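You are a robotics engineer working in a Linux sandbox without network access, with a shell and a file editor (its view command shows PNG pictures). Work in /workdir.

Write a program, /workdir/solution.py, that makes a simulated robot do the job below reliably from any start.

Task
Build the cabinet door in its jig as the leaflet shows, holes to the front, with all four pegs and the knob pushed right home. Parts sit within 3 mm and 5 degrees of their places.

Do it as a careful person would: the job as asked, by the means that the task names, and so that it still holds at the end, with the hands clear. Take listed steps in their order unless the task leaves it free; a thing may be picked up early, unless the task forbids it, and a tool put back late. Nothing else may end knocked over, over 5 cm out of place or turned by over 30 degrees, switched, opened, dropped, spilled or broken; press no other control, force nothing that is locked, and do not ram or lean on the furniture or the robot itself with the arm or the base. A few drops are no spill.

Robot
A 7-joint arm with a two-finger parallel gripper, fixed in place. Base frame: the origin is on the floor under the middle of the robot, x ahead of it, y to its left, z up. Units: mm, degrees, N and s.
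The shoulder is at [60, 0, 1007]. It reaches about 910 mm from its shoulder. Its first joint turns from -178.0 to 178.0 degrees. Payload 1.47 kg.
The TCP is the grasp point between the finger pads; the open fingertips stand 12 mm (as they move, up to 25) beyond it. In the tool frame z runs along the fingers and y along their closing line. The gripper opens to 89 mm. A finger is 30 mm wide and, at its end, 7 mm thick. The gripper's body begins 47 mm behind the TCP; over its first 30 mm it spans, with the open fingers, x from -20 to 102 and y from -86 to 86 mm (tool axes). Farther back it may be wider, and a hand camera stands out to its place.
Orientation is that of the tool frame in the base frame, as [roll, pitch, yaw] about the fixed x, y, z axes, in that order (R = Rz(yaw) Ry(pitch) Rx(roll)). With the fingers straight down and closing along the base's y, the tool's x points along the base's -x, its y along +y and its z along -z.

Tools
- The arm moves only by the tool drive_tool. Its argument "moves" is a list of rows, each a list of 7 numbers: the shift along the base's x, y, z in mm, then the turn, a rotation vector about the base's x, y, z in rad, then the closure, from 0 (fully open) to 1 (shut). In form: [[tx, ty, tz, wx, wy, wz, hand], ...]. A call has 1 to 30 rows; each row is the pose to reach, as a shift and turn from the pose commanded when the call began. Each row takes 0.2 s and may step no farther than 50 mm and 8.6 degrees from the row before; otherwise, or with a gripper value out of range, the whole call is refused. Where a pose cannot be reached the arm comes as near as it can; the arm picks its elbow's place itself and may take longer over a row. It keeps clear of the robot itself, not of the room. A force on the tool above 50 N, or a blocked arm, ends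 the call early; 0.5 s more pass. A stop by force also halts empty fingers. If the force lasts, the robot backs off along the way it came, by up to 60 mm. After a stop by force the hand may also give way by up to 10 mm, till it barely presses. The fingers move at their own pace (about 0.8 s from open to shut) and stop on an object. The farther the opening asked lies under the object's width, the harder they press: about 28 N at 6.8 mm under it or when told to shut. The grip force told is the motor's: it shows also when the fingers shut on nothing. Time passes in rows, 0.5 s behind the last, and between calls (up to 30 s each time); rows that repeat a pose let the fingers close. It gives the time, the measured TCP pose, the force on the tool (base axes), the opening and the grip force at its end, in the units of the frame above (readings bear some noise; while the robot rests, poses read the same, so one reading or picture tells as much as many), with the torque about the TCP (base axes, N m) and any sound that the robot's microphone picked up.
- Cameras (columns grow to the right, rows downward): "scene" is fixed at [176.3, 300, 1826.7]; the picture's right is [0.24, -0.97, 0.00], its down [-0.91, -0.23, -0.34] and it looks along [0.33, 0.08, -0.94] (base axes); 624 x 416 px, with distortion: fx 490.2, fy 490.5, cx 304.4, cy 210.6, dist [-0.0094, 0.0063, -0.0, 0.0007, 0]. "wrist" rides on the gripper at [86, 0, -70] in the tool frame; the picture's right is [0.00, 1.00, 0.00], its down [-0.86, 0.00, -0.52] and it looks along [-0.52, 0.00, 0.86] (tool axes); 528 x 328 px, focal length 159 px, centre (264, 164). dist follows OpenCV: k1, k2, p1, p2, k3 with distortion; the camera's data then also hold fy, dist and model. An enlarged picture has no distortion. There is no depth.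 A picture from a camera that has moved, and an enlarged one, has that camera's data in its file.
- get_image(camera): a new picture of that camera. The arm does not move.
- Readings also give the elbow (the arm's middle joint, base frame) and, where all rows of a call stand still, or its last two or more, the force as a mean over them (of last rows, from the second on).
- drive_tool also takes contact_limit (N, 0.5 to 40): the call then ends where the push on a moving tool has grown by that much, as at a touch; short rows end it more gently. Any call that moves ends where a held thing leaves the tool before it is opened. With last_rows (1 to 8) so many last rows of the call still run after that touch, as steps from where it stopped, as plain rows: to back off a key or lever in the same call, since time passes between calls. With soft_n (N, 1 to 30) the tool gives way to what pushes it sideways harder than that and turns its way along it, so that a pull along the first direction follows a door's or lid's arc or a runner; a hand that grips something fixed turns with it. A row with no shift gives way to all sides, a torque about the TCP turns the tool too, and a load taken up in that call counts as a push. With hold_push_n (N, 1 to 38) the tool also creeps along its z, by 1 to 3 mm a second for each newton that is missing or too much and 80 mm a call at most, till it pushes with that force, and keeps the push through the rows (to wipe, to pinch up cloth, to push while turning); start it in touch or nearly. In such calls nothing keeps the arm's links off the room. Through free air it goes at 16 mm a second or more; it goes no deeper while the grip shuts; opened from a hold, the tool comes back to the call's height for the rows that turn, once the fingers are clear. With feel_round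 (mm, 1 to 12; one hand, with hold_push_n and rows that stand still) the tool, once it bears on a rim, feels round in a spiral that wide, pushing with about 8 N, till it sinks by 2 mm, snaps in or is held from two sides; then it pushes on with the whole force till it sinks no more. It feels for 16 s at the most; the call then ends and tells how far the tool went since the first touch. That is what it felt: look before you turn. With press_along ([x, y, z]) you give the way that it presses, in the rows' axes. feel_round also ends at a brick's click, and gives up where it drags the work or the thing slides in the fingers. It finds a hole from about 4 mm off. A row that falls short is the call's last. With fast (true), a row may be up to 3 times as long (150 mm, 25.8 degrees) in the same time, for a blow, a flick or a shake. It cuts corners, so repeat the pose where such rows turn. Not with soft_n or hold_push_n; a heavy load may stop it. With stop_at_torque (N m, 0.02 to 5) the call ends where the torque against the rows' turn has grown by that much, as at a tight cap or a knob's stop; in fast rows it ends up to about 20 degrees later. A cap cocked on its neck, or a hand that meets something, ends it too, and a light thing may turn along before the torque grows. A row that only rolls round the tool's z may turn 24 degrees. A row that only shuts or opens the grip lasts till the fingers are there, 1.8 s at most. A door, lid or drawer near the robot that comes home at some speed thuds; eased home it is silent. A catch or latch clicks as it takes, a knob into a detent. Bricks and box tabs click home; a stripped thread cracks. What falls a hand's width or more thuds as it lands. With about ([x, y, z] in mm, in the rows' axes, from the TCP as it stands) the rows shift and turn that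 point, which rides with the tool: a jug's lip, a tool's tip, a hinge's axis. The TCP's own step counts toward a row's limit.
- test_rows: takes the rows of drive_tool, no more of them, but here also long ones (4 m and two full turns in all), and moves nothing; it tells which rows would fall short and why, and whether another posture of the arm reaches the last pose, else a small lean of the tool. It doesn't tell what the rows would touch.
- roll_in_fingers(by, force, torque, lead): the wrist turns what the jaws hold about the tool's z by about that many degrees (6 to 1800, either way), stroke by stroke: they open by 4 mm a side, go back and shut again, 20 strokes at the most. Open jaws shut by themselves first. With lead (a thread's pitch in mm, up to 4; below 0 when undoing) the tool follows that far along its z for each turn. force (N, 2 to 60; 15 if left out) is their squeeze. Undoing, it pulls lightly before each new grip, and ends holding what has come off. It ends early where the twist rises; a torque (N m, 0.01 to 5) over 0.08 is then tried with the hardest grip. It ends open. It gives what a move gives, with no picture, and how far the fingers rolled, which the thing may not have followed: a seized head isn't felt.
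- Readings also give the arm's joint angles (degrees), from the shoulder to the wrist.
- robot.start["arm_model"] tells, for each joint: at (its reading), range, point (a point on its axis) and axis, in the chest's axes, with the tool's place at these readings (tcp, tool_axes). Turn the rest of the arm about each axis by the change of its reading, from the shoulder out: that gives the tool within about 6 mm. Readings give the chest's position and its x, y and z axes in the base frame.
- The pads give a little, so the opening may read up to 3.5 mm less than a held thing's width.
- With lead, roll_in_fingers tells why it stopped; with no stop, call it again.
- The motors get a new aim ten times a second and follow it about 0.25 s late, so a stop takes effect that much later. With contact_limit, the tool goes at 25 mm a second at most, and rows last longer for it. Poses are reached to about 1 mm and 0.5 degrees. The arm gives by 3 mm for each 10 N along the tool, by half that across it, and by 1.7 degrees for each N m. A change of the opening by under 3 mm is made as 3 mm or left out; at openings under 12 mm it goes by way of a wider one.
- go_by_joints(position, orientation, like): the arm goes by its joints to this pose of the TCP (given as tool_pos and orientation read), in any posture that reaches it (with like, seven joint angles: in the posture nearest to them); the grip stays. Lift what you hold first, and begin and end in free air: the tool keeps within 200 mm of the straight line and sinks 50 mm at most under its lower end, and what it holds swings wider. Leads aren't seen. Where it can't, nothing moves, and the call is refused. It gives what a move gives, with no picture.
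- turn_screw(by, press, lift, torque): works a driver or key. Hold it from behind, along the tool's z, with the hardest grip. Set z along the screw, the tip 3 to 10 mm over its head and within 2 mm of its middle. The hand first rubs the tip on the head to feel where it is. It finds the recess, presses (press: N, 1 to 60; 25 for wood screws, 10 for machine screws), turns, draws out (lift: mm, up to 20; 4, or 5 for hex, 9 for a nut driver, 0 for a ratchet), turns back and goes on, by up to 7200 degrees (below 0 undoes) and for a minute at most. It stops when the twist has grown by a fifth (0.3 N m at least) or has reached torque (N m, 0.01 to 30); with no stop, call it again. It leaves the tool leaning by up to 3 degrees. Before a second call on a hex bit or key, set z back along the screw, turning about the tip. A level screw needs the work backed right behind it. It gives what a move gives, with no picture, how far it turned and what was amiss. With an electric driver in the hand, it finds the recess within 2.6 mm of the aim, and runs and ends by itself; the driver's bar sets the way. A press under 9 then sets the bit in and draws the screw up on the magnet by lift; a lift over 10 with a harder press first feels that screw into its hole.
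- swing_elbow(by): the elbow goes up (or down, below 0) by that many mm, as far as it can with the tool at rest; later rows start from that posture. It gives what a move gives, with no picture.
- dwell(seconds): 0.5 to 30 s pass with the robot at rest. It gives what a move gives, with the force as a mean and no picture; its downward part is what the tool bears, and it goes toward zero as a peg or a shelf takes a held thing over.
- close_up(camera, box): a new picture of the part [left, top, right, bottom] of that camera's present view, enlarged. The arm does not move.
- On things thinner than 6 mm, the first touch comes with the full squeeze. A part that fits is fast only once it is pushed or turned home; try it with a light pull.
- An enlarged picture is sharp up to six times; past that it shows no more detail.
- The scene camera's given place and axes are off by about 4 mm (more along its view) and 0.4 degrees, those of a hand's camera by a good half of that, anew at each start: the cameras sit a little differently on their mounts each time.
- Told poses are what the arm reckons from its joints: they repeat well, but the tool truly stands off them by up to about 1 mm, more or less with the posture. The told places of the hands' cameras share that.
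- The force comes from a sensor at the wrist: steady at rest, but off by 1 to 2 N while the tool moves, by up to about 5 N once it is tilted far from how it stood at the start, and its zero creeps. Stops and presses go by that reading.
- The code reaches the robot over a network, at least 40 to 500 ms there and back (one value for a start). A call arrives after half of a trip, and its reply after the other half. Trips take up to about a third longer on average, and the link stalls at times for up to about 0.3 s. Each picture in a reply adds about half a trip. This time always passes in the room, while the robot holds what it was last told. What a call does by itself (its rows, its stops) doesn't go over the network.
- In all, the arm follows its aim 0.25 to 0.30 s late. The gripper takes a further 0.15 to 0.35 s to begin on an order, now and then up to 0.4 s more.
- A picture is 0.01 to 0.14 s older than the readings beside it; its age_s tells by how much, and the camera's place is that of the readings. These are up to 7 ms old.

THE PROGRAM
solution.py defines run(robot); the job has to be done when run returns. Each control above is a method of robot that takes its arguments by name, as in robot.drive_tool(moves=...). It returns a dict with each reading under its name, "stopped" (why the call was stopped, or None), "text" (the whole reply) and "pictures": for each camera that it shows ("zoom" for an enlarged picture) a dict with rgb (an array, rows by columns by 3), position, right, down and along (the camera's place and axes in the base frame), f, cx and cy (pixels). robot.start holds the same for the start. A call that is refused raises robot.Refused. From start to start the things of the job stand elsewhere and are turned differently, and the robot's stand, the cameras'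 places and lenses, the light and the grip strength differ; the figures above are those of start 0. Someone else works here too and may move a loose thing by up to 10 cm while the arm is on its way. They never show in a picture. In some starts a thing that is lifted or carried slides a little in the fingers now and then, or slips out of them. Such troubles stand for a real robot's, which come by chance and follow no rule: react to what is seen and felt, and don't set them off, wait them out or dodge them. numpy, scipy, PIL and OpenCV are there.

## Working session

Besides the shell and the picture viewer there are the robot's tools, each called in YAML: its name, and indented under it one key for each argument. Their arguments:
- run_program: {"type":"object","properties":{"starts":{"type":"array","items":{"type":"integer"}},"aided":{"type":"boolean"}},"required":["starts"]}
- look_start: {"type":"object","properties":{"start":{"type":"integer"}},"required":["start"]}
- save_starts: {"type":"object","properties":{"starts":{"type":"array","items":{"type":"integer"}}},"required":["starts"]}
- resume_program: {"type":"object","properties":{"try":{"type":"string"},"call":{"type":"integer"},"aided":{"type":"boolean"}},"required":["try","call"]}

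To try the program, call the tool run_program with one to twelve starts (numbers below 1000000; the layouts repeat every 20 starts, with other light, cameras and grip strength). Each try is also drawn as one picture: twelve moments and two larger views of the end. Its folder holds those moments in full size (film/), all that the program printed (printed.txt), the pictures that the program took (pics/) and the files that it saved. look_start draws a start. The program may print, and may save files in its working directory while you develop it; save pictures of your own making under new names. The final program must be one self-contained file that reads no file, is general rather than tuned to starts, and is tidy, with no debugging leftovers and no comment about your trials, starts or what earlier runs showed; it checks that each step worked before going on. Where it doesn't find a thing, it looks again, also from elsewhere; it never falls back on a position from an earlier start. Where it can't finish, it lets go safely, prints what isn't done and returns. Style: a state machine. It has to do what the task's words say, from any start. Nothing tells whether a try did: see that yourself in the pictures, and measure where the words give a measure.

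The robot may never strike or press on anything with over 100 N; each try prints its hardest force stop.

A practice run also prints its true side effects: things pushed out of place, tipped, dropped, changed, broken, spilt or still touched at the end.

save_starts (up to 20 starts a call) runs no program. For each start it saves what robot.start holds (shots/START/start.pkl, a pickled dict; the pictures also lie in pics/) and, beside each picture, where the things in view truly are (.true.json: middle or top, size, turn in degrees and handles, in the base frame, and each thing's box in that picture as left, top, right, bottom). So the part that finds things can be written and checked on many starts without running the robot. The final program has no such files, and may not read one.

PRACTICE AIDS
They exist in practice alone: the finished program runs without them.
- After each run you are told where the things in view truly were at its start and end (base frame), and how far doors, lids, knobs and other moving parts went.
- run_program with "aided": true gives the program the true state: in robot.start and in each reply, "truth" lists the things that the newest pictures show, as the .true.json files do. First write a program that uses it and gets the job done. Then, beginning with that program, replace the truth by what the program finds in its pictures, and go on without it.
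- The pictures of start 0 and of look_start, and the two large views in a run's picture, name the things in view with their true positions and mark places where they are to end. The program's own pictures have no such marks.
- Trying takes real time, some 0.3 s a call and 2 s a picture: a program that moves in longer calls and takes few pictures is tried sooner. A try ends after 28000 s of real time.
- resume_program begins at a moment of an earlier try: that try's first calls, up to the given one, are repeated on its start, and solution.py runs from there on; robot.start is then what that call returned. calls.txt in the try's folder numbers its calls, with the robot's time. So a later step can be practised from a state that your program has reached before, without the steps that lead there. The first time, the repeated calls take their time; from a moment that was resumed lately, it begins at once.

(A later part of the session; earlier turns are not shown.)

```bash
cd /workdir && cat src/70_build.py
```

```text
# ---------------------------------------------------------------------------
# The job, as a state machine: each state returns the next one
# ---------------------------------------------------------------------------

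# The hand's poses on the jig for measuring it; and for looking over the bench, with the x of each picture's middle.
CLOSE_STATIONS = [shift(120, -50, 170) @ downward(180, -25), shift(0, -20, 150) @ downward(180),
                  shift(-60, 0, 170) @ downward(-90)]
FRONT_STATION = shift(0, -140, 200) @ downward(0, 25)
TOURS = [[(shift(40, -120, 310) @ downward(180, -25), (60, -230, 350)),
          (shift(0, 20, 320) @ downward(180), (-150, 150)),
          (shift(-120, -230, 255) @ downward(-50, 20), (-230, 60)),
          (shift(300, -230, 255) @ downward(50, 20), (0, 320))],
         [(shift(-330, -60, 280) @ downward(90), (-330, -100)),
          (shift(-100, 60, 320) @ downward(-120), (-200, 100)),
          (shift(200, 40, 320) @ downward(150), (100, 400)),
          (shift(60, -150, 290) @ downward(90), (-60, 200)),
          (shift(440, -130, 270) @ downward(120), (250, 500))]]


class Builder:
    ROUNDS = 20     # how often one step may be taken up anew
    SEARCHES = 5    # how often the bench is searched for one step

    def __init__(self, robot):
        self.arm = Arm(robot)
        self.eyes = Eyes(robot, self.arm)
        self.steps = leaflet()
        self.bench = self.step = self.planner = self.plan = None
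        self.rounds = self.searches = 0

    def run(self):
        state = self.find_jig
        while state:
            try:
                state = state()
            except Trouble as trouble:
                print(f'{state.__name__}: {trouble}')
                self.rounds += 1
                state = self.recover if self.rounds < self.ROUNDS else self.give_up

    # -- Finding things --

    def find_jig(self):
        """Look for the jig where the scene camera looks, then beside that."""
        scene, self.bench = self.eyes.whole['scene'].pose, None
        bearing = heading(scene[:3, 3] + scene[:3, 2] * (BENCH_TOP - scene[2, 3]) / scene[2, 2])
        aside = (0, -40, 40, -80, 80)[self.rounds % 5]
        area = patch(turn(Z, bearing + aside - 90) @ shift(0, 560, BENCH_TOP), span(1100), span(700))
        self.arm.travel(area.pose @ shift(0, -20, 330) @ downward(180, -20), [Thing(area.shape, shift(z=270) @ area.pose)])
        view = self.eyes.look('wrist', apply(area.pose, box_corners(span(1100), span(700), [0])))
        view.learn_grey()
        if not (jig := find_level([view], JIG, area, [])):
            raise Trouble('the jig was not found')
        jig.pose = shift(*jig.place[:2], BENCH_TOP) @ turn(Z, heading(jig.pose[:3, 0]))
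        self.bench = Bench(jig, self.steps)
        return self.calibrate

    def calibrate(self):
        """Measure the jig, and with it how the wrist camera sits."""
        jig, views = self.bench.jig, []
        for station in CLOSE_STATIONS:
            self.stand_at(station)
            views += [self.look_over('wrist', span(170, x), [-40, 45], [0, 80]) for x in (-85, 85)]
        doubts = {jig: doubt([3, 3, 0], [0, 0, 0.6]), views[0].mount: doubt([2, 2, 3], 0.3)}
        if measure(views, [jig], [], doubts, 10).support < 0.4:
            raise Trouble('the jig could not be measured')
        self.bench = Bench(jig, self.steps)
        return self.choose

    def look_around(self):
        """Look over the bench from several sides, and from others if that was in vain."""
        bench, views = self.bench, []
        for station, middles in TOURS[self.searches % len(TOURS)]:
            self.stand_at(shift(self.searches // 2 * 70) @ station)
            self.arm.set_gap(FULL_GAP)
            here = [self.look_over('wrist', span(360, x), [-215, 100]) for x in middles]
            if not views and not self.searches:
                here[0].learn_grey()
            mount = copy.copy(here[0].mount)    # the arm errs a little, in each posture in its own way
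            for view in here:
                view.mount = mount
            views += here
        self.searches += 1
        if not bench.find_fixtures(views):
            raise Trouble('the racks were not found')
        above = [self.look_over('scene', span(360, x), [-215, 100]) for x in (-170, 150)]
        above[0].learn_grey()
        measure(above, bench.things(), bench.things(), {above[0].mount: doubt([3, 3, 6], 0.35)}, 22)
        bench.take_stock(views + above)
        return self.choose

    # -- One step of the leaflet --

    def choose(self):
        step = next((step for step in self.steps if not step.part), None)
        if not step:
            return self.inspect
        if step is not self.step:
            self.step, self.rounds, self.searches = step, 0, 0
        self.rounds += 1
        self.planner, self.plan = Planner(self.arm, self.bench, step), None
        if self.rounds >= self.ROUNDS:
            return self.give_up
        if self.bench.stock(step.kind):
            return self.approach
        return self.look_around if self.searches < self.SEARCHES else self.give_up

    def approach(self):
        """Hover before a part and make sure of where it lies."""
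        self.plan = self.planner.plan()
        for _ in range(4):
            part = self.plan.part
            self.go(self.plan.hover)
            if not self.bench.confirm([self.eyes.look('wrist', part.corners, 12)], part):
                return self.look_around
            self.plan = self.planner.plan()
            distance, angle = apart(self.arm.aim, self.plan.hover)
            if self.plan.part is part and distance < 25 and angle < 16:
                return self.grasp
        raise Trouble(f'the {self.step.name} could not be measured')

    def grasp(self):
        arm, plan = self.arm, self.plan
        arm.set_gap(plan.gap)
        arm.drive(plan.hover)
        touched = not arm.drive(plan.pick, limit=8)
        if touched and apart(arm.aim, plan.pick)[0] > 4:
            raise Trouble('the fingers met something')
        if not touched and hand_at(shift(z=-3) @ plan.pick, plan.gap).clearance(self.bench.obstacles(plan.part), 0) < 0:
            touched = not arm.drive(shift(z=-6) @ plan.pick, pace=1, limit=4)   # feel for what the part lies on
            if not touched:
                arm.drive(plan.pick)
        if touched:
            arm.drive(shift(z=0.7 + fingertip(plan.grip.width) - fingertip(plan.gap)) @ arm.aim)
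        arm.set_gap(0)
        if not -3.8 < arm.gap - plan.grip.width < 2.5:
            raise Trouble(f'the fingers did not close on the {self.step.name} as they should')
        arm.held, arm.in_hand = plan.part, inv(arm.aim) @ plan.start
        if not arm.drive(shift(z=35) @ arm.aim, limit=38):
            arm.held = None
            raise Trouble(f'the {self.step.name} does not come up')
        return self.carry

    def carry(self):
        """Bring the part before its berth, and see how it has kept its place in the fingers."""
        self.go(self.plan.berth.porch @ inv(self.arm.in_hand))
        self.sight_held()
        return self.fit

    def fit(self):
        arm, berth = self.arm, self.plan.berth
        across = np.cross(berth.way, X)
        for attempt, offset in enumerate([0 * X, 1.5 * across, -1.5 * across, 1.5 * X, -1.5 * X]):
            self.align()
            offset = shift(*(berth.host.pose[:3, :3] @ offset))
            before = offset @ berth.pose(berth.mouth + STAND_OFF) @ inv(arm.in_hand)
            arm.drive(before, limit=6)
            if self.push(offset, 14 + 2 * attempt):
                return self.release
            back = (arm.aim - before)[:3, 3] @ berth.inward + 10
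            arm.drive(shift(*(-back * berth.inward)) @ arm.aim, limit=25)
            arm.rest()
            self.sight_held()
        raise Trouble(f'the {self.step.name} does not go in')

    def release(self):
        arm, part, berth = self.arm, self.plan.part, self.plan.berth
        gap = self.planner.opening(part, berth.pose(max(berth.proud(part), 0) + 3), arm.grip)
        arm.held = None
        arm.set_gap(gap or arm.gap + 8)
        part.pose = berth.pose()
        arm.drive(arm.aim @ shift(z=-HOVER), 15)
        if berth.final:
            return self.check
        self.bench.let_settle(part)
        return self.choose

    def check(self):
        """See that the part is right home, and press it if it is not."""
        part, berth = self.plan.part, self.plan.berth
        for force, tolerance in ((22, 0.7), (32, 1.3), (None, 2.5)):
            if not (self.sight_seated() or self.feel_seated()):
                self.bench.loose.remove(part)
                raise Trouble(f'the {self.step.name} is not in its place')
            silent = part.shape is KNOB and force and not self.arm.snapped
            if berth.proud(part) < (tolerance if part.shape is PEG else 2.2) and not silent:
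                self.bench.loose.remove(part)
                self.step.part, part.pose = part, self.bench.jig.pose @ self.step.seat
                return self.choose
            if force:
                self.press(force)
        if self.step.kind.plug:
            return self.give_up
        raise Trouble(f'the {self.step.name} does not go right home')

    # -- The ends --

    def inspect(self):
        """Draw the hand away, and see that the door stands true in its jig."""
        jig, door = self.bench.jig, joined(self.bench.door, self.bench.jig.pose)
        self.stand_at(FRONT_STATION)
        views = [self.look_over('wrist', span(170, x), [-40, 10], [0, 240]) for x in (-85, 85)]
        doubts = {door: doubt(0.7, [0.7, 0.1, 0.1], shift(z=50)), views[0].mount: doubt(0.7, 0.2)}
        share = measure(views, [door, jig], [door, jig], doubts, 10).share
        off = np.abs(door.corners - apply(jig.pose, door.shape.corners)).max()
        print('The door is built.' if share > SEEN and off < 3 else 'Not done: the door does not stand true in its jig')

    def recover(self):
        """Get clear after a trouble, and go on from what is then seen."""
        arm, plan = self.arm, self.plan
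        if not self.step:
            return self.find_jig
        if arm.held and arm.gap < 2.5:
            arm.held = None
            if plan.berth.final and plan.berth.holds(plan.part):
                self.back_off()
                if self.feel_seated():
                    return self.check
        elif plan:
            plan.grip.cost += 5
        self.back_off()
        if arm.held and plan.berth.final and (plan := self.planner.plan_anew(plan.berth)):
            self.plan, arm.in_hand = plan, inv(plan.grip.pose)
            return self.carry
        if arm.held:
            self.let_go()
        return self.look_around

    def give_up(self):
        print('Not done:', ', '.join(step.name for step in self.steps if not step.part) or 'the last look at the door')
        if self.step:
            with contextlib.suppress(Trouble):
                self.back_off()
                if self.arm.held:
                    self.let_go()
                self.stand_at(TOURS[0][0][0])

    # -- Means --

    def go(self, pose):
        self.arm.travel(pose, self.bench.obstacles(but=self.arm.held))

    def stand_at(self, station):
        """Go to a pose on the jig, or as near to it as the arm reaches with ease and the things leave room."""
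        pose = self.bench.jig.pose @ station
        for _ in range(12):
            if hand_at(pose, FULL_GAP).clearance(self.bench.obstacles(), 20) < 20:
                pose = shift(z=20) @ pose
            elif not any(strain < 45 for strain, _ in self.arm.kinematics.postures(pose)):
                pose = shift(*(25 * np.sign(450 - np.linalg.norm(pose[:2, 3])) * unit(pose[:2, 3]))) @ pose
            else:
                break
        self.go(pose)

    def look_over(self, camera, x, y, z=(0,)):
        return self.eyes.look(camera, apply(self.bench.jig.pose, box_corners(x, y, z)))

    def back_off(self):
        """Draw the hand back from what it touches, with what it holds."""
        arm = self.arm
        if not arm.held and arm.closure == 1:
            arm.set_gap(arm.gap + 13)
        if arm.clearance(arm.aim, self.bench.obstacles(but=arm.held), arm.ROOM) < arm.ROOM:
            way = arm.aim[:3, 2]
            if arm.held:
                berth = self.plan.berth
                way = berth.inward if berth.holds(arm.held, 2 * STAND_OFF) else -Z
            arm.drive(shift(*(-50 * way)) @ arm.aim, limit=25)

    def let_go(self):
        """Lower the part in the hand onto a free place of the bench, however it sits in the fingers."""
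        arm, bench, part = self.arm, self.bench, self.arm.held
        berth = self.planner.spare_places(part, turned_like(inv(bench.jig.pose) @ part.pose))[0][1]
        self.go(berth.pose(50) @ inv(arm.in_hand))
        arm.drive(berth.pose(-20) @ inv(arm.in_hand), limit=5)
        arm.held = None
        bench.let_settle(part)
        self.back_off()

    def sight(self, part, sure, unsure, strays):
        """Measure a part together with the host of its berth; return the share of its edges that was found.

        It is sought where it should be, with little and with much doubt, and then from some stray poses."""
        bench, berth, expected = self.bench, self.plan.berth, part.pose
        depths = apply(inv(berth.host.pose), part.corners) @ berth.way
        views = [self.eyes.look('scene', part.corners, 35), self.eyes.look('wrist', part.corners, 20)]
        if np.ptp(depths) > 100:
            views.append(self.eyes.look('wrist', part.corners[depths > depths.max() - 10], 30))
        scene, things = views[0], [thing for thing in bench.things(but=part)
                                   if thing not in bench.door and thing.shape is not berth.host.shape] + [berth.host]

        def attempt(pose, spread, reach):
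            part.pose, berth.host.pose, scene.mount = pose, berth.nominal, copy.copy(self.eyes.mounts['scene'])
            doubts = {part: spread, berth.host: doubt([0.9, 0.5, 0.6], [0.6, 0.05, 0.1], shift(z=60)),
                      scene.mount: doubt(1.2, 0.1, inv(scene.pose) @ pose)}
            return measure(views, [part, berth.host], [part, *things], doubts, reach).share, part.pose, berth.host.pose

        far = 10 + part.shape.radius / 15
        results = [attempt(expected, sure, 5), attempt(expected, unsure, far)]
        odds = np.array([(1 + 2.5 / part.shape.radius) * results[0][0], results[1][0]])
        if strays and odds.max() < 0.66:
            swarm = Swarm(views, part.shape, things)
            results += [attempt(pose, unsure / 2, far / 2) for pose in strays(swarm)]
            shares, poses, _ = map(np.array, zip(*results))
            odds = np.r_[odds, 0.82 * shares[2:]] * (0.3 + swarm.colour(poses, swarm.inner)[0])
        share, part.pose, berth.host.pose = results[odds.argmax()]
        return share

    def sight_held(self):
        """Measure the part in the hand, which may have slid or swung in the fingers; tell how far it did."""
        arm, part = self.arm, self.arm.held
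        expected, pads = part.pose, inv(arm.in_hand) @ shift(z=15)

        def strays(swarm):
            steps = 14 * CHANCE.normal(size=(2, 3000, 3))
            slid = expected @ pads @ nudges(steps[0] * (X + Z), steps[1] * Y) @ inv(pads)
            return swarm.climb(slid, False, arm.pose[:3, 1])[:4]

        unsure = doubt([4, 0.5, 4], [0.3, 3, 0.3], pads)
        if self.sight(part, doubt(0.35, 0.25, pads), unsure, None if self.step.kind.plug else strays) < 0.33:
            part.pose = expected
            raise Trouble(f'the {self.step.name} is not seen in the fingers')
        arm.in_hand = inv(arm.pose) @ part.pose
        return np.abs(part.corners - apply(expected, part.shape.corners)).max()

    def sight_seated(self):
        """Measure the part that has been put into its berth; tell whether it is there."""
        part, berth = self.plan.part, self.plan.berth
        along, mouth = np.abs(berth.way), shift(*(part.shape.high * berth.way / 2))
        unsure = doubt(0.5 + 4 * along, min(3, 50 / part.shape.radius) * (1.1 - along), mouth)
        share = self.sight(part, doubt(0.4 + 1.5 * along, 0.3), unsure, lambda _: [berth.pose(out) for out in (0, 6, 12)])
        return share > (0.48 if part.shape is PEG else 0.3)

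    def align(self):
        arm, berth = self.arm, self.plan.berth
        for _ in range(3):
            left = arm.aim
            if berth.final and self.planner.placing_cost(arm.held, arm.grip, berth) == np.inf:
                raise Trouble(f'the {self.step.name} has slid too far in the fingers')
            arrived = arm.drive(berth.pose(berth.mouth + STAND_OFF) @ inv(arm.in_hand), limit=6)
            if not arrived:
                arm.drive(left, limit=15)
            arm.rest()
            if self.sight_held() < 1.2 and arrived:
                break

    def push(self, offset, force):
        """Push the part in the hand into its berth; tell whether it went in."""
        arm, part, berth = self.arm, self.plan.part, self.plan.berth
        idle, short = arm.force, min(self.planner.shortfall(part, arm.grip, berth), berth.mouth / 4)
        arm.drive(offset @ berth.pose(short or (-3 if berth.mouth else -0.5)) @ inv(arm.in_hand), limit=6)
        if berth.final and self.step.kind.plug:
            if berth.proud(part) + berth.give > berth.mouth - 6:
                arm.shove(berth.inward, force - 4, berth.proud(part) + berth.give, idle)
            if berth.proud(part) + 0.8 * berth.give > berth.mouth - 4:
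                return False
            arm.shove(berth.inward, 19, berth.proud(part) + berth.give + 3, idle)
            return True
        if berth.proud(part) > short + 2 and berth.mouth:
            arm.shove(berth.inward, force, berth.proud(part) - short + 3, idle)
        if berth.proud(part) > short + 2.5:
            self.sight_held()
        return berth.proud(part) < short + (2.5 if berth.mouth else 9)

    @contextlib.contextmanager
    def fingertips(self, out):
        """Set the shut fingers `out` mm before the head of the part in the berth, and take them away afterward."""
        arm, berth, head = self.arm, self.plan.berth, self.step.kind.head.pose
        tip = apply(head, [-15 * self.step.kind.plug, 0, fingertip(0)])
        aside = apply(self.plan.part.pose, tip) - apply(berth.pose(), tip)
        before = shift(*aside) @ berth.pose(out) @ head
        arm.set_gap(0)
        self.go(before @ shift(z=-HOVER / 2))
        arm.drive(before, limit=6)
        yield
        arm.drive(before, 5)
        arm.drive(before @ shift(z=-HOVER / 2), 15)
        arm.set_gap(30)

    def feel_seated(self):
        """Feel for the part in its berth; tell whether it is there."""
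        arm, part, berth = self.arm, self.plan.part, self.plan.berth
        part.pose = berth.pose()
        with self.fingertips(22):
            start = arm.pose
            touched = not arm.drive(shift(*(31 * berth.inward)) @ arm.aim, pace=2, limit=3.5)
            part.pose = berth.pose(23 + berth.give / 5 - (arm.pose - start)[:3, 3] @ berth.inward)
        return touched

    def press(self, force):
        """Press the part in the berth home."""
        berth = self.plan.berth
        with self.fingertips(8):
            self.arm.shove(berth.inward, force, berth.proud(self.plan.part) + berth.give + 15, self.arm.force)


def run(robot):
    Builder(robot).run()
```

```bash
cd /workdir && cat src/65_plan.py src/60_bench.py
```

```text
# ---------------------------------------------------------------------------
# Planning: which part to take, in which grip, and where to put it
# ---------------------------------------------------------------------------

HOVER = 60.0        # how far behind a grip the hand stops to look
STAND_OFF = 7.0     # how far before an opening a part is lined up
SPARE_PLACES = list(itertools.product((0, -30, 30, -100, 100), (-110, -95, -125, -80, -140, -155)))   # before the jig


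@dataclass(eq=False)
class Berth:
    """A place for a part, and the way into it, in the axes of the thing that takes it."""

    host: Thing
    seat: np.ndarray
    way: np.ndarray
    mouth: float            # how far from the seat the part has to enter
    lead: np.ndarray        # from where it is brought before the mouth
    final: bool = False     # it is the part's place in the door

    def __post_init__(self):
        self.nominal = self.host.pose

    def pose(self, out=0.0):
        return self.host.pose @ shift(*(-out * self.way)) @ self.seat

    @property
    def inward(self):
        return self.host.pose[:3, :3] @ self.way

    @property
    def porch(self):
        return self.host.pose @ shift(*(self.lead - (self.mouth + STAND_OFF) * self.way)) @ self.seat

    @property
    def give(self):
        """How far the host yields to a push."""
        return DOOR_GIVE * (self.seat[2, 3] - 70) * self.way[1]

    def proud(self, part):
        """How far a part is from being right in."""
        return (self.seat[:3, 3] - apply(inv(self.host.pose), part.place)) @ self.way

    def holds(self, part, slack=0.0):
        """Whether a part is in the mouth, or within `slack` mm of it."""
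        return apart(part.pose, self.pose())[0] < self.mouth + slack


@dataclass(eq=False)
class Plan:
    part: Thing
    start: np.ndarray       # the part's pose, among those that its symmetry allows
    grip: Grip
    tipped: bool = False    # the grip tips the part into that pose
    berth: Berth = None
    gap: float = 0.0        # the opening with which the hand comes to the part

    def pick(self):
        return self.start @ self.grip.pose

    @property
    def hover(self):
        return self.pick @ shift(z=-HOVER)


def slant_cost(tool):
    """A hand is best that closes level and points down, or else away from the robot."""
    return 20 * (1 + tool[2, 2]) + 60 * abs(tool[2, 1]) + 20 * max(0, -tool[:2, 2] @ unit(tool[:2, 3]))


def turning_cost(a, b):
    return 2 * (3 - np.sum(a[:3, :3] * b[:3, :3]))


def moving_cost(a, b):
    turning = turning_cost(a, b)
    return turning + 3 * (turning > 0.1) + np.linalg.norm((a - b)[:3, 3]) / 30


def cheapest(options, surcharge):
    """Of (cost, option) pairs, the one that costs least with its surcharge, or (inf, None)."""
    best = (np.inf, None)
    for cost, option in sorted(options, key=first):
        if cost >= best[0]:
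            break
        cost += surcharge(option)
        if cost < best[0]:
            best = (cost, option)
    return best


class Planner:
    """Plans the next move of one of the leaflet's steps."""

    def __init__(self, arm, bench, step):
        self.arm, self.bench, self.step = arm, bench, step
        self.strains = {}
        door = joined(bench.door, bench.jig.pose) if bench.door else copy.copy(bench.jig)
        self.home = Berth(door, step.seat, Y if step.kind.plug else -Z, step.kind.mouth, -50 * Y, final=True)
        # A panel that can't be lifted over the rails' tenons may pass between them.
        self.homes = [self.home] + [replace(self.home, mouth=118)] * (step.kind.shape is PANEL)

    def strain(self, pose):
        """What it costs the arm to reach a pose; infinite if it can't."""
        key = (*(pose[:3, :3] * 8).round().ravel(), *(pose[:3, 3] / 6).round())
        if key not in self.strains:
            kinematics, fixed = self.arm.kinematics, [self.bench.bounds, *self.bench.door]
            self.strains[key] = min([max(0.0, cost - 15) / 2 for cost, joints in kinematics.postures(pose)
                                     if Limbs(kinematics, joints).clearance(fixed, 16) > 15], default=np.inf)
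        return self.strains[key] + 2 * max(0.0, 10 - self.arm.kinematics.slack(pose))

    def opening(self, part, pose, grip, rooms=(16, 10, 5)):
        """The widest useful opening with which the hand gets to and from a part at a pose, or 0."""
        tool, others = pose @ grip.pose, self.bench.obstacles(but=part)
        if tool[2, 2] > 0.1 or hand_at(tool, grip.width).clearance(others, 1) < 1:
            return 0
        others.append(Thing(part.shape, pose))
        for room in rooms:
            gap = max(grip.width + room, 13)
            if all(hand_at(tool @ shift(z=-back), gap).clearance(others, 1) >= 1 for back in (0, 12, 30, HOVER)):
                return gap
        return 0

    def barred(self, part, poses):
        """Whether another loose part is in a part's way at one of these poses."""
        others = [other for other in self.bench.loose if other is not part]
        return any(Thing(part.shape, pose).clearance(others, 0) < -2.5 for pose in poses)

    def shortfall(self, part, grip, berth):
        """How far before its seat a part must be let go, for want of room for the hand; infinite if too far.

        A long way in guides it for the rest, and more is allowed once the part is in the hand."""
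        most = max(berth.mouth / 5 - 4.5, 0) + 8 * (part is self.arm.held)
        return next((out for out in range(0, int(most) + 1, 4) if self.opening(part, berth.pose(out), grip)), np.inf)

    def placing_cost(self, part, grip, berth):
        """What it costs to bring a part into a berth; infinite if the hand can't."""
        before = berth.pose(berth.mouth + STAND_OFF) @ grip.pose
        cost = self.shortfall(part, grip, berth) if self.arm.kinematics.slack(before) > 0 else np.inf
        if cost < np.inf:
            cost += max(self.strain(berth.porch @ grip.pose), self.strain(before)) + 40 * (berth in self.homes[1:])
        return cost + 16 * (cost < np.inf and self.strain(shift(z=25) @ before) == np.inf)

    def spare_places(self, part, attitude):
        """(room, berth) for a part on the bench, the roomiest first."""
        berths = [Berth(copy.copy(self.bench.jig), shift(x, y) @ resting(part.shape, attitude), -Z, 0, 20 * Z)
                  for x, y in SPARE_PLACES]
        rooms = [Thing(part.shape, berth.pose()).clearance(self.bench.things(but=part), 45) for berth in berths]
        return sorted(zip(rooms, berths), key=lambda entry: -entry[0])

    def perches(self, part):
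        """Groups of berths where a part can be set down for a new grip, the best first."""
        rack, seats = self.bench.slots(part.shape)
        others = [thing for thing in self.bench.things(but=part) if thing is not rack]
        yield [Berth(copy.copy(rack), seat @ yaw, -Z, 0 if part.shape is PEG else 28, 20 * Z)
               for seat in seats for yaw in turns(Z, 2)
               if part.shape is not KNOB and Thing(part.shape, rack.pose @ seat).clearance(others, 5) >= 5]
        for attitudes in self.bench.kinds[part.shape].perches:
            yield [berth for attitude in attitudes for room, berth in self.spare_places(part, attitude)[:2] if room > 6]

    def stances(self, part):
        """A part's pose; for an upright panel also that tipped toward the robot, as far as its slot lets it."""
        foot = shift(*part.place[:2], BENCH_TOP + 17) @ turned_like(self.bench.jig.pose)
        upright = part.shape is PANEL and abs(part.pose[2, 1]) < 0.025
        return [part.pose] + [foot @ turn(X, 3.5) @ inv(foot) @ part.pose] * bool(upright)

    def _best(self, parts, grips, berths, useful=lambda berth: True):
        """The cheapest plan that takes one of the parts to one of the useful berths, or None."""
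        useful = functools.lru_cache(maxsize=None)(useful)

        def berth_cost(part, grip, berth):
            cost = self.placing_cost(part, grip, berth)
            return cost if cost < np.inf and useful(berth) else np.inf

        @functools.lru_cache(maxsize=None)
        def placing(part, grip):
            return cheapest([(slant_cost(berth.pose() @ grip.pose), berth) for berth in berths],
                            lambda berth: berth_cost(part, grip, berth))

        def surcharge(plan):
            if self.arm.kinematics.slack(plan.pick) > 0:
                plan.gap = self.opening(plan.part, plan.start, plan.grip, (24, 18) if plan.tipped else (16, 10, 5))
            if not plan.gap:
                return np.inf
            cost, plan.berth = placing(plan.part, plan.grip)
            if plan.berth:
                cost += turning_cost(plan.start, plan.berth.pose()) + 2 * max(plan.grip.width + 16 - plan.gap, 0)
                cost += max(self.strain(plan.hover), self.strain(plan.pick))
            return cost

        parts = [part for part in parts if not self.barred(part, [shift(z=z) @ part.pose for z in range(6, 70, 4)])]
        grips = [grip for grip in grips if any(berth.seat[2] @ grip.pose[:, 2] < 0.1 for berth in berths)]
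        plans = [Plan(part, pose @ symmetry, grip, pose is not part.pose) for part in parts for pose in self.stances(part)
                 for symmetry in self.bench.kinds[part.shape].symmetries for grip in grips]
        options = [(plan.grip.cost + 8 * plan.tipped + slant_cost(plan.pick) + moving_cost(self.arm.pose, plan.pick),
                    plan) for plan in plans if plan.pick[2, 2] < 0.1]
        return cheapest(options, surcharge)[1]

    def _homeward(self, parts, groups):
        """A plan to the door, else to a perch from which one leads on, among so many groups; or None."""
        way_in = [self.home.pose(out) for out in np.arange(0, self.home.mouth + 2 * STAND_OFF, 4)]
        plan = self._best([part for part in parts if not self.barred(part, way_in)], self.step.kind.grips, self.homes)
        for part in parts:
            for rank, berths in zip(range(0 if plan else groups), self.perches(part)):
                if plan := self._via(part, berths, [part], rank):
                    break
        return plan

    def _via(self, part, berths, wanted, groups):
        """A plan that takes a part to one of the berths, such that a wanted part can then be brought home."""
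        def leads_on(berth):
            pose, part.pose = part.pose, berth.pose()
            self.bench.let_settle(part)
            plan = self._homeward(wanted, groups)
            part.pose = pose
            return plan is not None

        return self._best([part], self.bench.kinds[part.shape].handles, berths, leads_on)

    def plan(self):
        """Bring a part of the step's kind nearer to the door, or else move a part that is in its way."""
        parts = self.bench.stock(self.step.kind)
        if plan := self._homeward(parts, 4):
            return plan
        seated = Thing(self.step.kind.shape, self.home.pose())
        for other in self.bench.loose:
            if other.clearance([seated] + [part for part in parts if part is not other], 25) < 25:
                for berths in self.perches(other):
                    if plan := self._via(other, berths, parts, 3):
                        return plan
        raise Trouble(f'there is no way to grip the {self.step.name}')

    def plan_anew(self, failed):
        """For the part in the hand: a plan to a berth in place of a failed one, mostly for a new grip; or None."""
        arm, part = self.arm, self.arm.held
        grips = [Grip(symmetry @ arm.grip.pose, arm.gap) for symmetry in self.bench.kinds[part.shape].symmetries]
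        untried = self.homes if self.placing_cost(part, arm.grip, failed) == np.inf else []
        for berths in itertools.chain([untried], self.perches(part)):
            options = [(slant_cost(berth.pose() @ grip.pose), Plan(part, arm.pose @ inv(grip.pose), grip, berth=berth))
                       for grip in grips for berth in berths]
            if plan := cheapest(options, lambda plan: self.placing_cost(part, plan.grip, plan.berth))[1]:
                return plan
        return None


# ---------------------------------------------------------------------------
# What is known about the bench
# ---------------------------------------------------------------------------

SEEN = 0.3      # the rating from which on a thing counts as seen


def first(entry):
    return entry[0]


def find_level(views, shape, area, things):
    """The fixture of a shape that stands on an area, or None."""
    swarm = Swarm(views, shape, [area, *things])
    poses = swarm.climb(swarm.scatter([UPRIGHT], area), free=False)
    rating, thing = max((swarm.examine(pose @ yaw, level=True) for pose in poses[:4] for yaw in turns(Z, 2)), key=first)
    return thing if rating > SEEN else None


def hollowness(views, thing, others):
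    """Above zero if the views show dark where a thing should have holes and grooves; below if they don't."""
    total = 0.0
    for view, (middle, outward, across) in itertools.product(views, HOLLOWS[thing.shape]):
        points = apply(thing.pose, middle + np.outer([-6.8, 6.8, -1.5, 0, 1.5], across))
        pixels, depth = view.project(points)
        facing = unit(view.pose[:3, 3] - points[3]) @ thing.pose[:3, :3] @ outward
        if facing > max(0.2, 0.35 * depth[3] / view.focal[0]) and view.shows(points, others).all():
            light = view.read(view.image, pixels).mean(axis=1)
            total += np.clip((light[:2].min() - light[2:].min()) / 5 - 1, -1, 1)
    return total


class Bench:
    def __init__(self, jig, steps):
        self.jig, self.steps = jig, steps
        self.kinds = {step.kind.shape: step.kind for step in steps}
        self.top = patch(jig.pose, [-480, 680], [-215, 165])
        self.bounds = Thing(Shape([box(span(3000), [-230, 900], [-300, 0]),
                                   box(span(3000), [165, 900], [0, 270])]), jig.pose)
        self.fixtures = {JIG: jig}
        self.loose = []
        self.phantoms = []      # parts that were not there at a closer look

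    @property
    def door(self):
        return [step.part for step in self.steps if step.part]

    def things(self, but=None):
        return [thing for thing in [*self.fixtures.values(), *self.door, *self.loose] if thing is not but]

    def obstacles(self, but=None):
        return [self.bounds] + self.things(but)

    def stock(self, kind):
        return [part for part in self.loose if part.shape is kind.shape]

    def missing(self, kind):
        return sum(step.kind is kind and not step.part for step in self.steps) - len(self.stock(kind))

    def slots(self, shape):
        """The fixture that holds parts of a shape, and their seats on it."""
        if shape in (END_RAIL, MIDDLE_RAIL):
            return self.fixtures[RAIL_RACK], [shift(0, y, 89) for y in ((-80, 80) if shape is END_RAIL else [0])]
        if shape is PANEL:
            return self.fixtures[PANEL_RACK], [shift(0, y, 68.5) for y in (-35, 35)]
        if shape is PEG:
            return self.fixtures[TRAY], [shift(x, 0, 26) for x in range(-95, 40, 10)]
        return self.fixtures[TRAY], [shift(82.5, 0, 32.5) @ turn(X, -90)] if shape is KNOB else []

    def settled(self, part):
        """The pose in which a part lies level on what is right under it, or None."""
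        kind, attitude, others = self.kinds[part.shape], turned_like(part.pose), self.obstacles(but=part)
        ups = [(attitude @ symmetry @ inv(rest))[:3, 2] for rest in kind.rests for symmetry in kind.symmetries]
        up = max(ups, key=lambda up: up[2])
        lean = np.degrees(np.arccos(min(up[2], 1)))
        pose = shift(*part.place[:2]) @ resting(part.shape, turn(unit(np.cross(up, Z)), lean) @ attitude)
        levels = np.unique(np.round(4 * np.concatenate([fixture.corners[:, 2] for fixture in self.fixtures.values()])))
        for level in levels[np.abs(levels / 4 + pose[2, 3] - part.place[2]) < 6] / 4:
            if lean < 35 and abs(Thing(part.shape, shift(z=level - 3) @ pose).clearance(others, 0) + 3) < 0.4:
                return shift(z=level) @ pose
        return None

    # -- Bringing it up to date --

    def let_settle(self, part):
        pose = self.settled(part)
        part.pose = part.pose if pose is None else pose

    def find_fixtures(self, views):
        """Find the racks and the tray, and bring the views in line with them; tell whether all are found."""
        new = [shape for shape in (RAIL_RACK, PANEL_RACK, TRAY) if shape not in self.fixtures]
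        for shape in new:
            if fixture := find_level(views, shape, self.top, self.obstacles()):
                if shape is PANEL_RACK:     # it is square, and its slots run along the jig
                    fixture.pose = min((fixture.pose @ yaw for yaw in turns(Z, 4)),
                                       key=lambda pose: apart(pose, self.jig.pose)[1])
                self.fixtures[shape] = fixture
        doubts = {view.mount: doubt(0.7, 0.2) for view in views}
        doubts.update({self.fixtures[shape]: doubt([2, 2, 0.3], [0, 0, 1]) for shape in new if shape in self.fixtures})
        measure(views, list(self.fixtures.values()), self.things(), doubts, 3)
        return len(self.fixtures) == 4

    def sightings(self, swarm, poses):
        """(rating, part) for what the views show near these poses, lying level or not."""
        found = []
        for pose in poses:
            rating, part = swarm.examine(pose, level=False)
            found.append((0.85 * rating, part))
            rack, seats = self.slots(swarm.shape)
            levels = [rack.pose @ seat @ symmetry for seat in seats for symmetry in HALF_TURNS]
            levels = [level for level in levels if np.all(np.less(apart(level, part.pose), [5, 3]))]
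            level = levels[0] if levels else self.settled(part)
            if level is not None:
                found.append(swarm.examine(shift(*(part.pose - level)[:2, 3]) @ level, level=True))
        return found

    def add(self, swarm, poses, least):
        """Add the missing parts that the views show near these poses."""
        found = []
        for rating, part in self.sightings(swarm, poses):
            disproved = sum(phantom.shape is part.shape and apart(phantom.pose, part.pose)[0] < 8
                            for phantom in self.phantoms)
            found.append((rating * 0.8 ** disproved, part))
        for rating, part in sorted(found, key=first, reverse=True):
            counted = any(other.shape.distance(apply(inv(other.pose), [part.place]), 1) < 1 for other in self.loose)
            apart_enough = not counted and part.clearance(self.loose, 0) > -3
            if rating > least and self.missing(self.kinds[part.shape]) and apart_enough:
                self.loose.append(part)

    def right_way(self, views, part, shape, known):
        """(score, pose) for the half turn in which a shape's holes and grooves best suit the views of a part."""
        poses = [part.pose @ flip for flip in HALF_TURNS]
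        scores = [hollowness(views, Thing(shape, pose), self.things(but=part))
                  + 0.2 * np.diag(inv(self.jig.pose) @ pose)[1:3].sum() for pose in poses]
        scores[0] += part in known and shape is part.shape
        return max(zip(scores, poses), key=first)

    def take_stock(self, views):
        """Find all loose parts anew: where they were, in their slots, or anywhere on the bench."""
        for part in self.loose[:]:
            rating, seen = Swarm(views, part.shape, self.obstacles(but=part)).examine(part.pose, level=True)
            if rating < 1.3 * SEEN or np.abs(seen.corners - part.corners).max() > 3 or part in self.phantoms:
                self.loose.remove(part)
        known, kinds = self.loose[:], sorted(self.kinds.values(), key=lambda kind: -kind.shape.radius)
        for anywhere, least in ((False, 0.8 * SEEN), (True, 1.4 * SEEN), (True, SEEN)):
            for kind in kinds:
                rack, seats = self.slots(kind.shape)
                if self.missing(kind) and (anywhere or seats and kind.shape is not PEG):
                    swarm = Swarm(views, kind.shape, self.obstacles())
                    self.add(swarm, swarm.climb(swarm.scatter(kind.rests, self.top, 40), free=True) if anywhere
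                             else [rack.pose @ seat for seat in seats], least)
        pair = [part for part in self.loose if part.shape in (HINGE_STILE, KNOB_STILE)]
        shapes = max(itertools.permutations([part.shape for part in pair]), key=lambda shapes: sum(
            self.right_way(views, part, shape, known)[0] for part, shape in zip(pair, shapes)))
        for part, shape in zip(pair, shapes):
            part.shape = shape
        for part in self.loose:
            if part.shape in HOLLOWS:
                part.pose = self.right_way(views, part, part.shape, known)[1]

    def confirm(self, views, part):
        """Measure a loose part anew; tell whether it is there."""
        swarm = Swarm(views, part.shape, self.obstacles(but=part))
        self.loose.remove(part)
        found = self.sightings(swarm, [part.pose])
        if max(found, key=first)[0] < 0.55:
            strays = CHANCE.normal(size=(2, 3000, 3)) * CHANCE.random((3000, 1))
            guesses = part.pose @ nudges(12 * strays[0], 12 * strays[1] / part.shape.levers)
            found += [(0.9 * rating, seen) for rating, seen in self.sightings(swarm, swarm.climb(guesses, True)[:4])]
        self.loose.append(part)
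        rating, seen = max(found, key=first)
        if rating > 0.8 * SEEN:
            part.pose = seen.pose
        else:
            self.phantoms.append(part)
        return part not in self.phantoms
```

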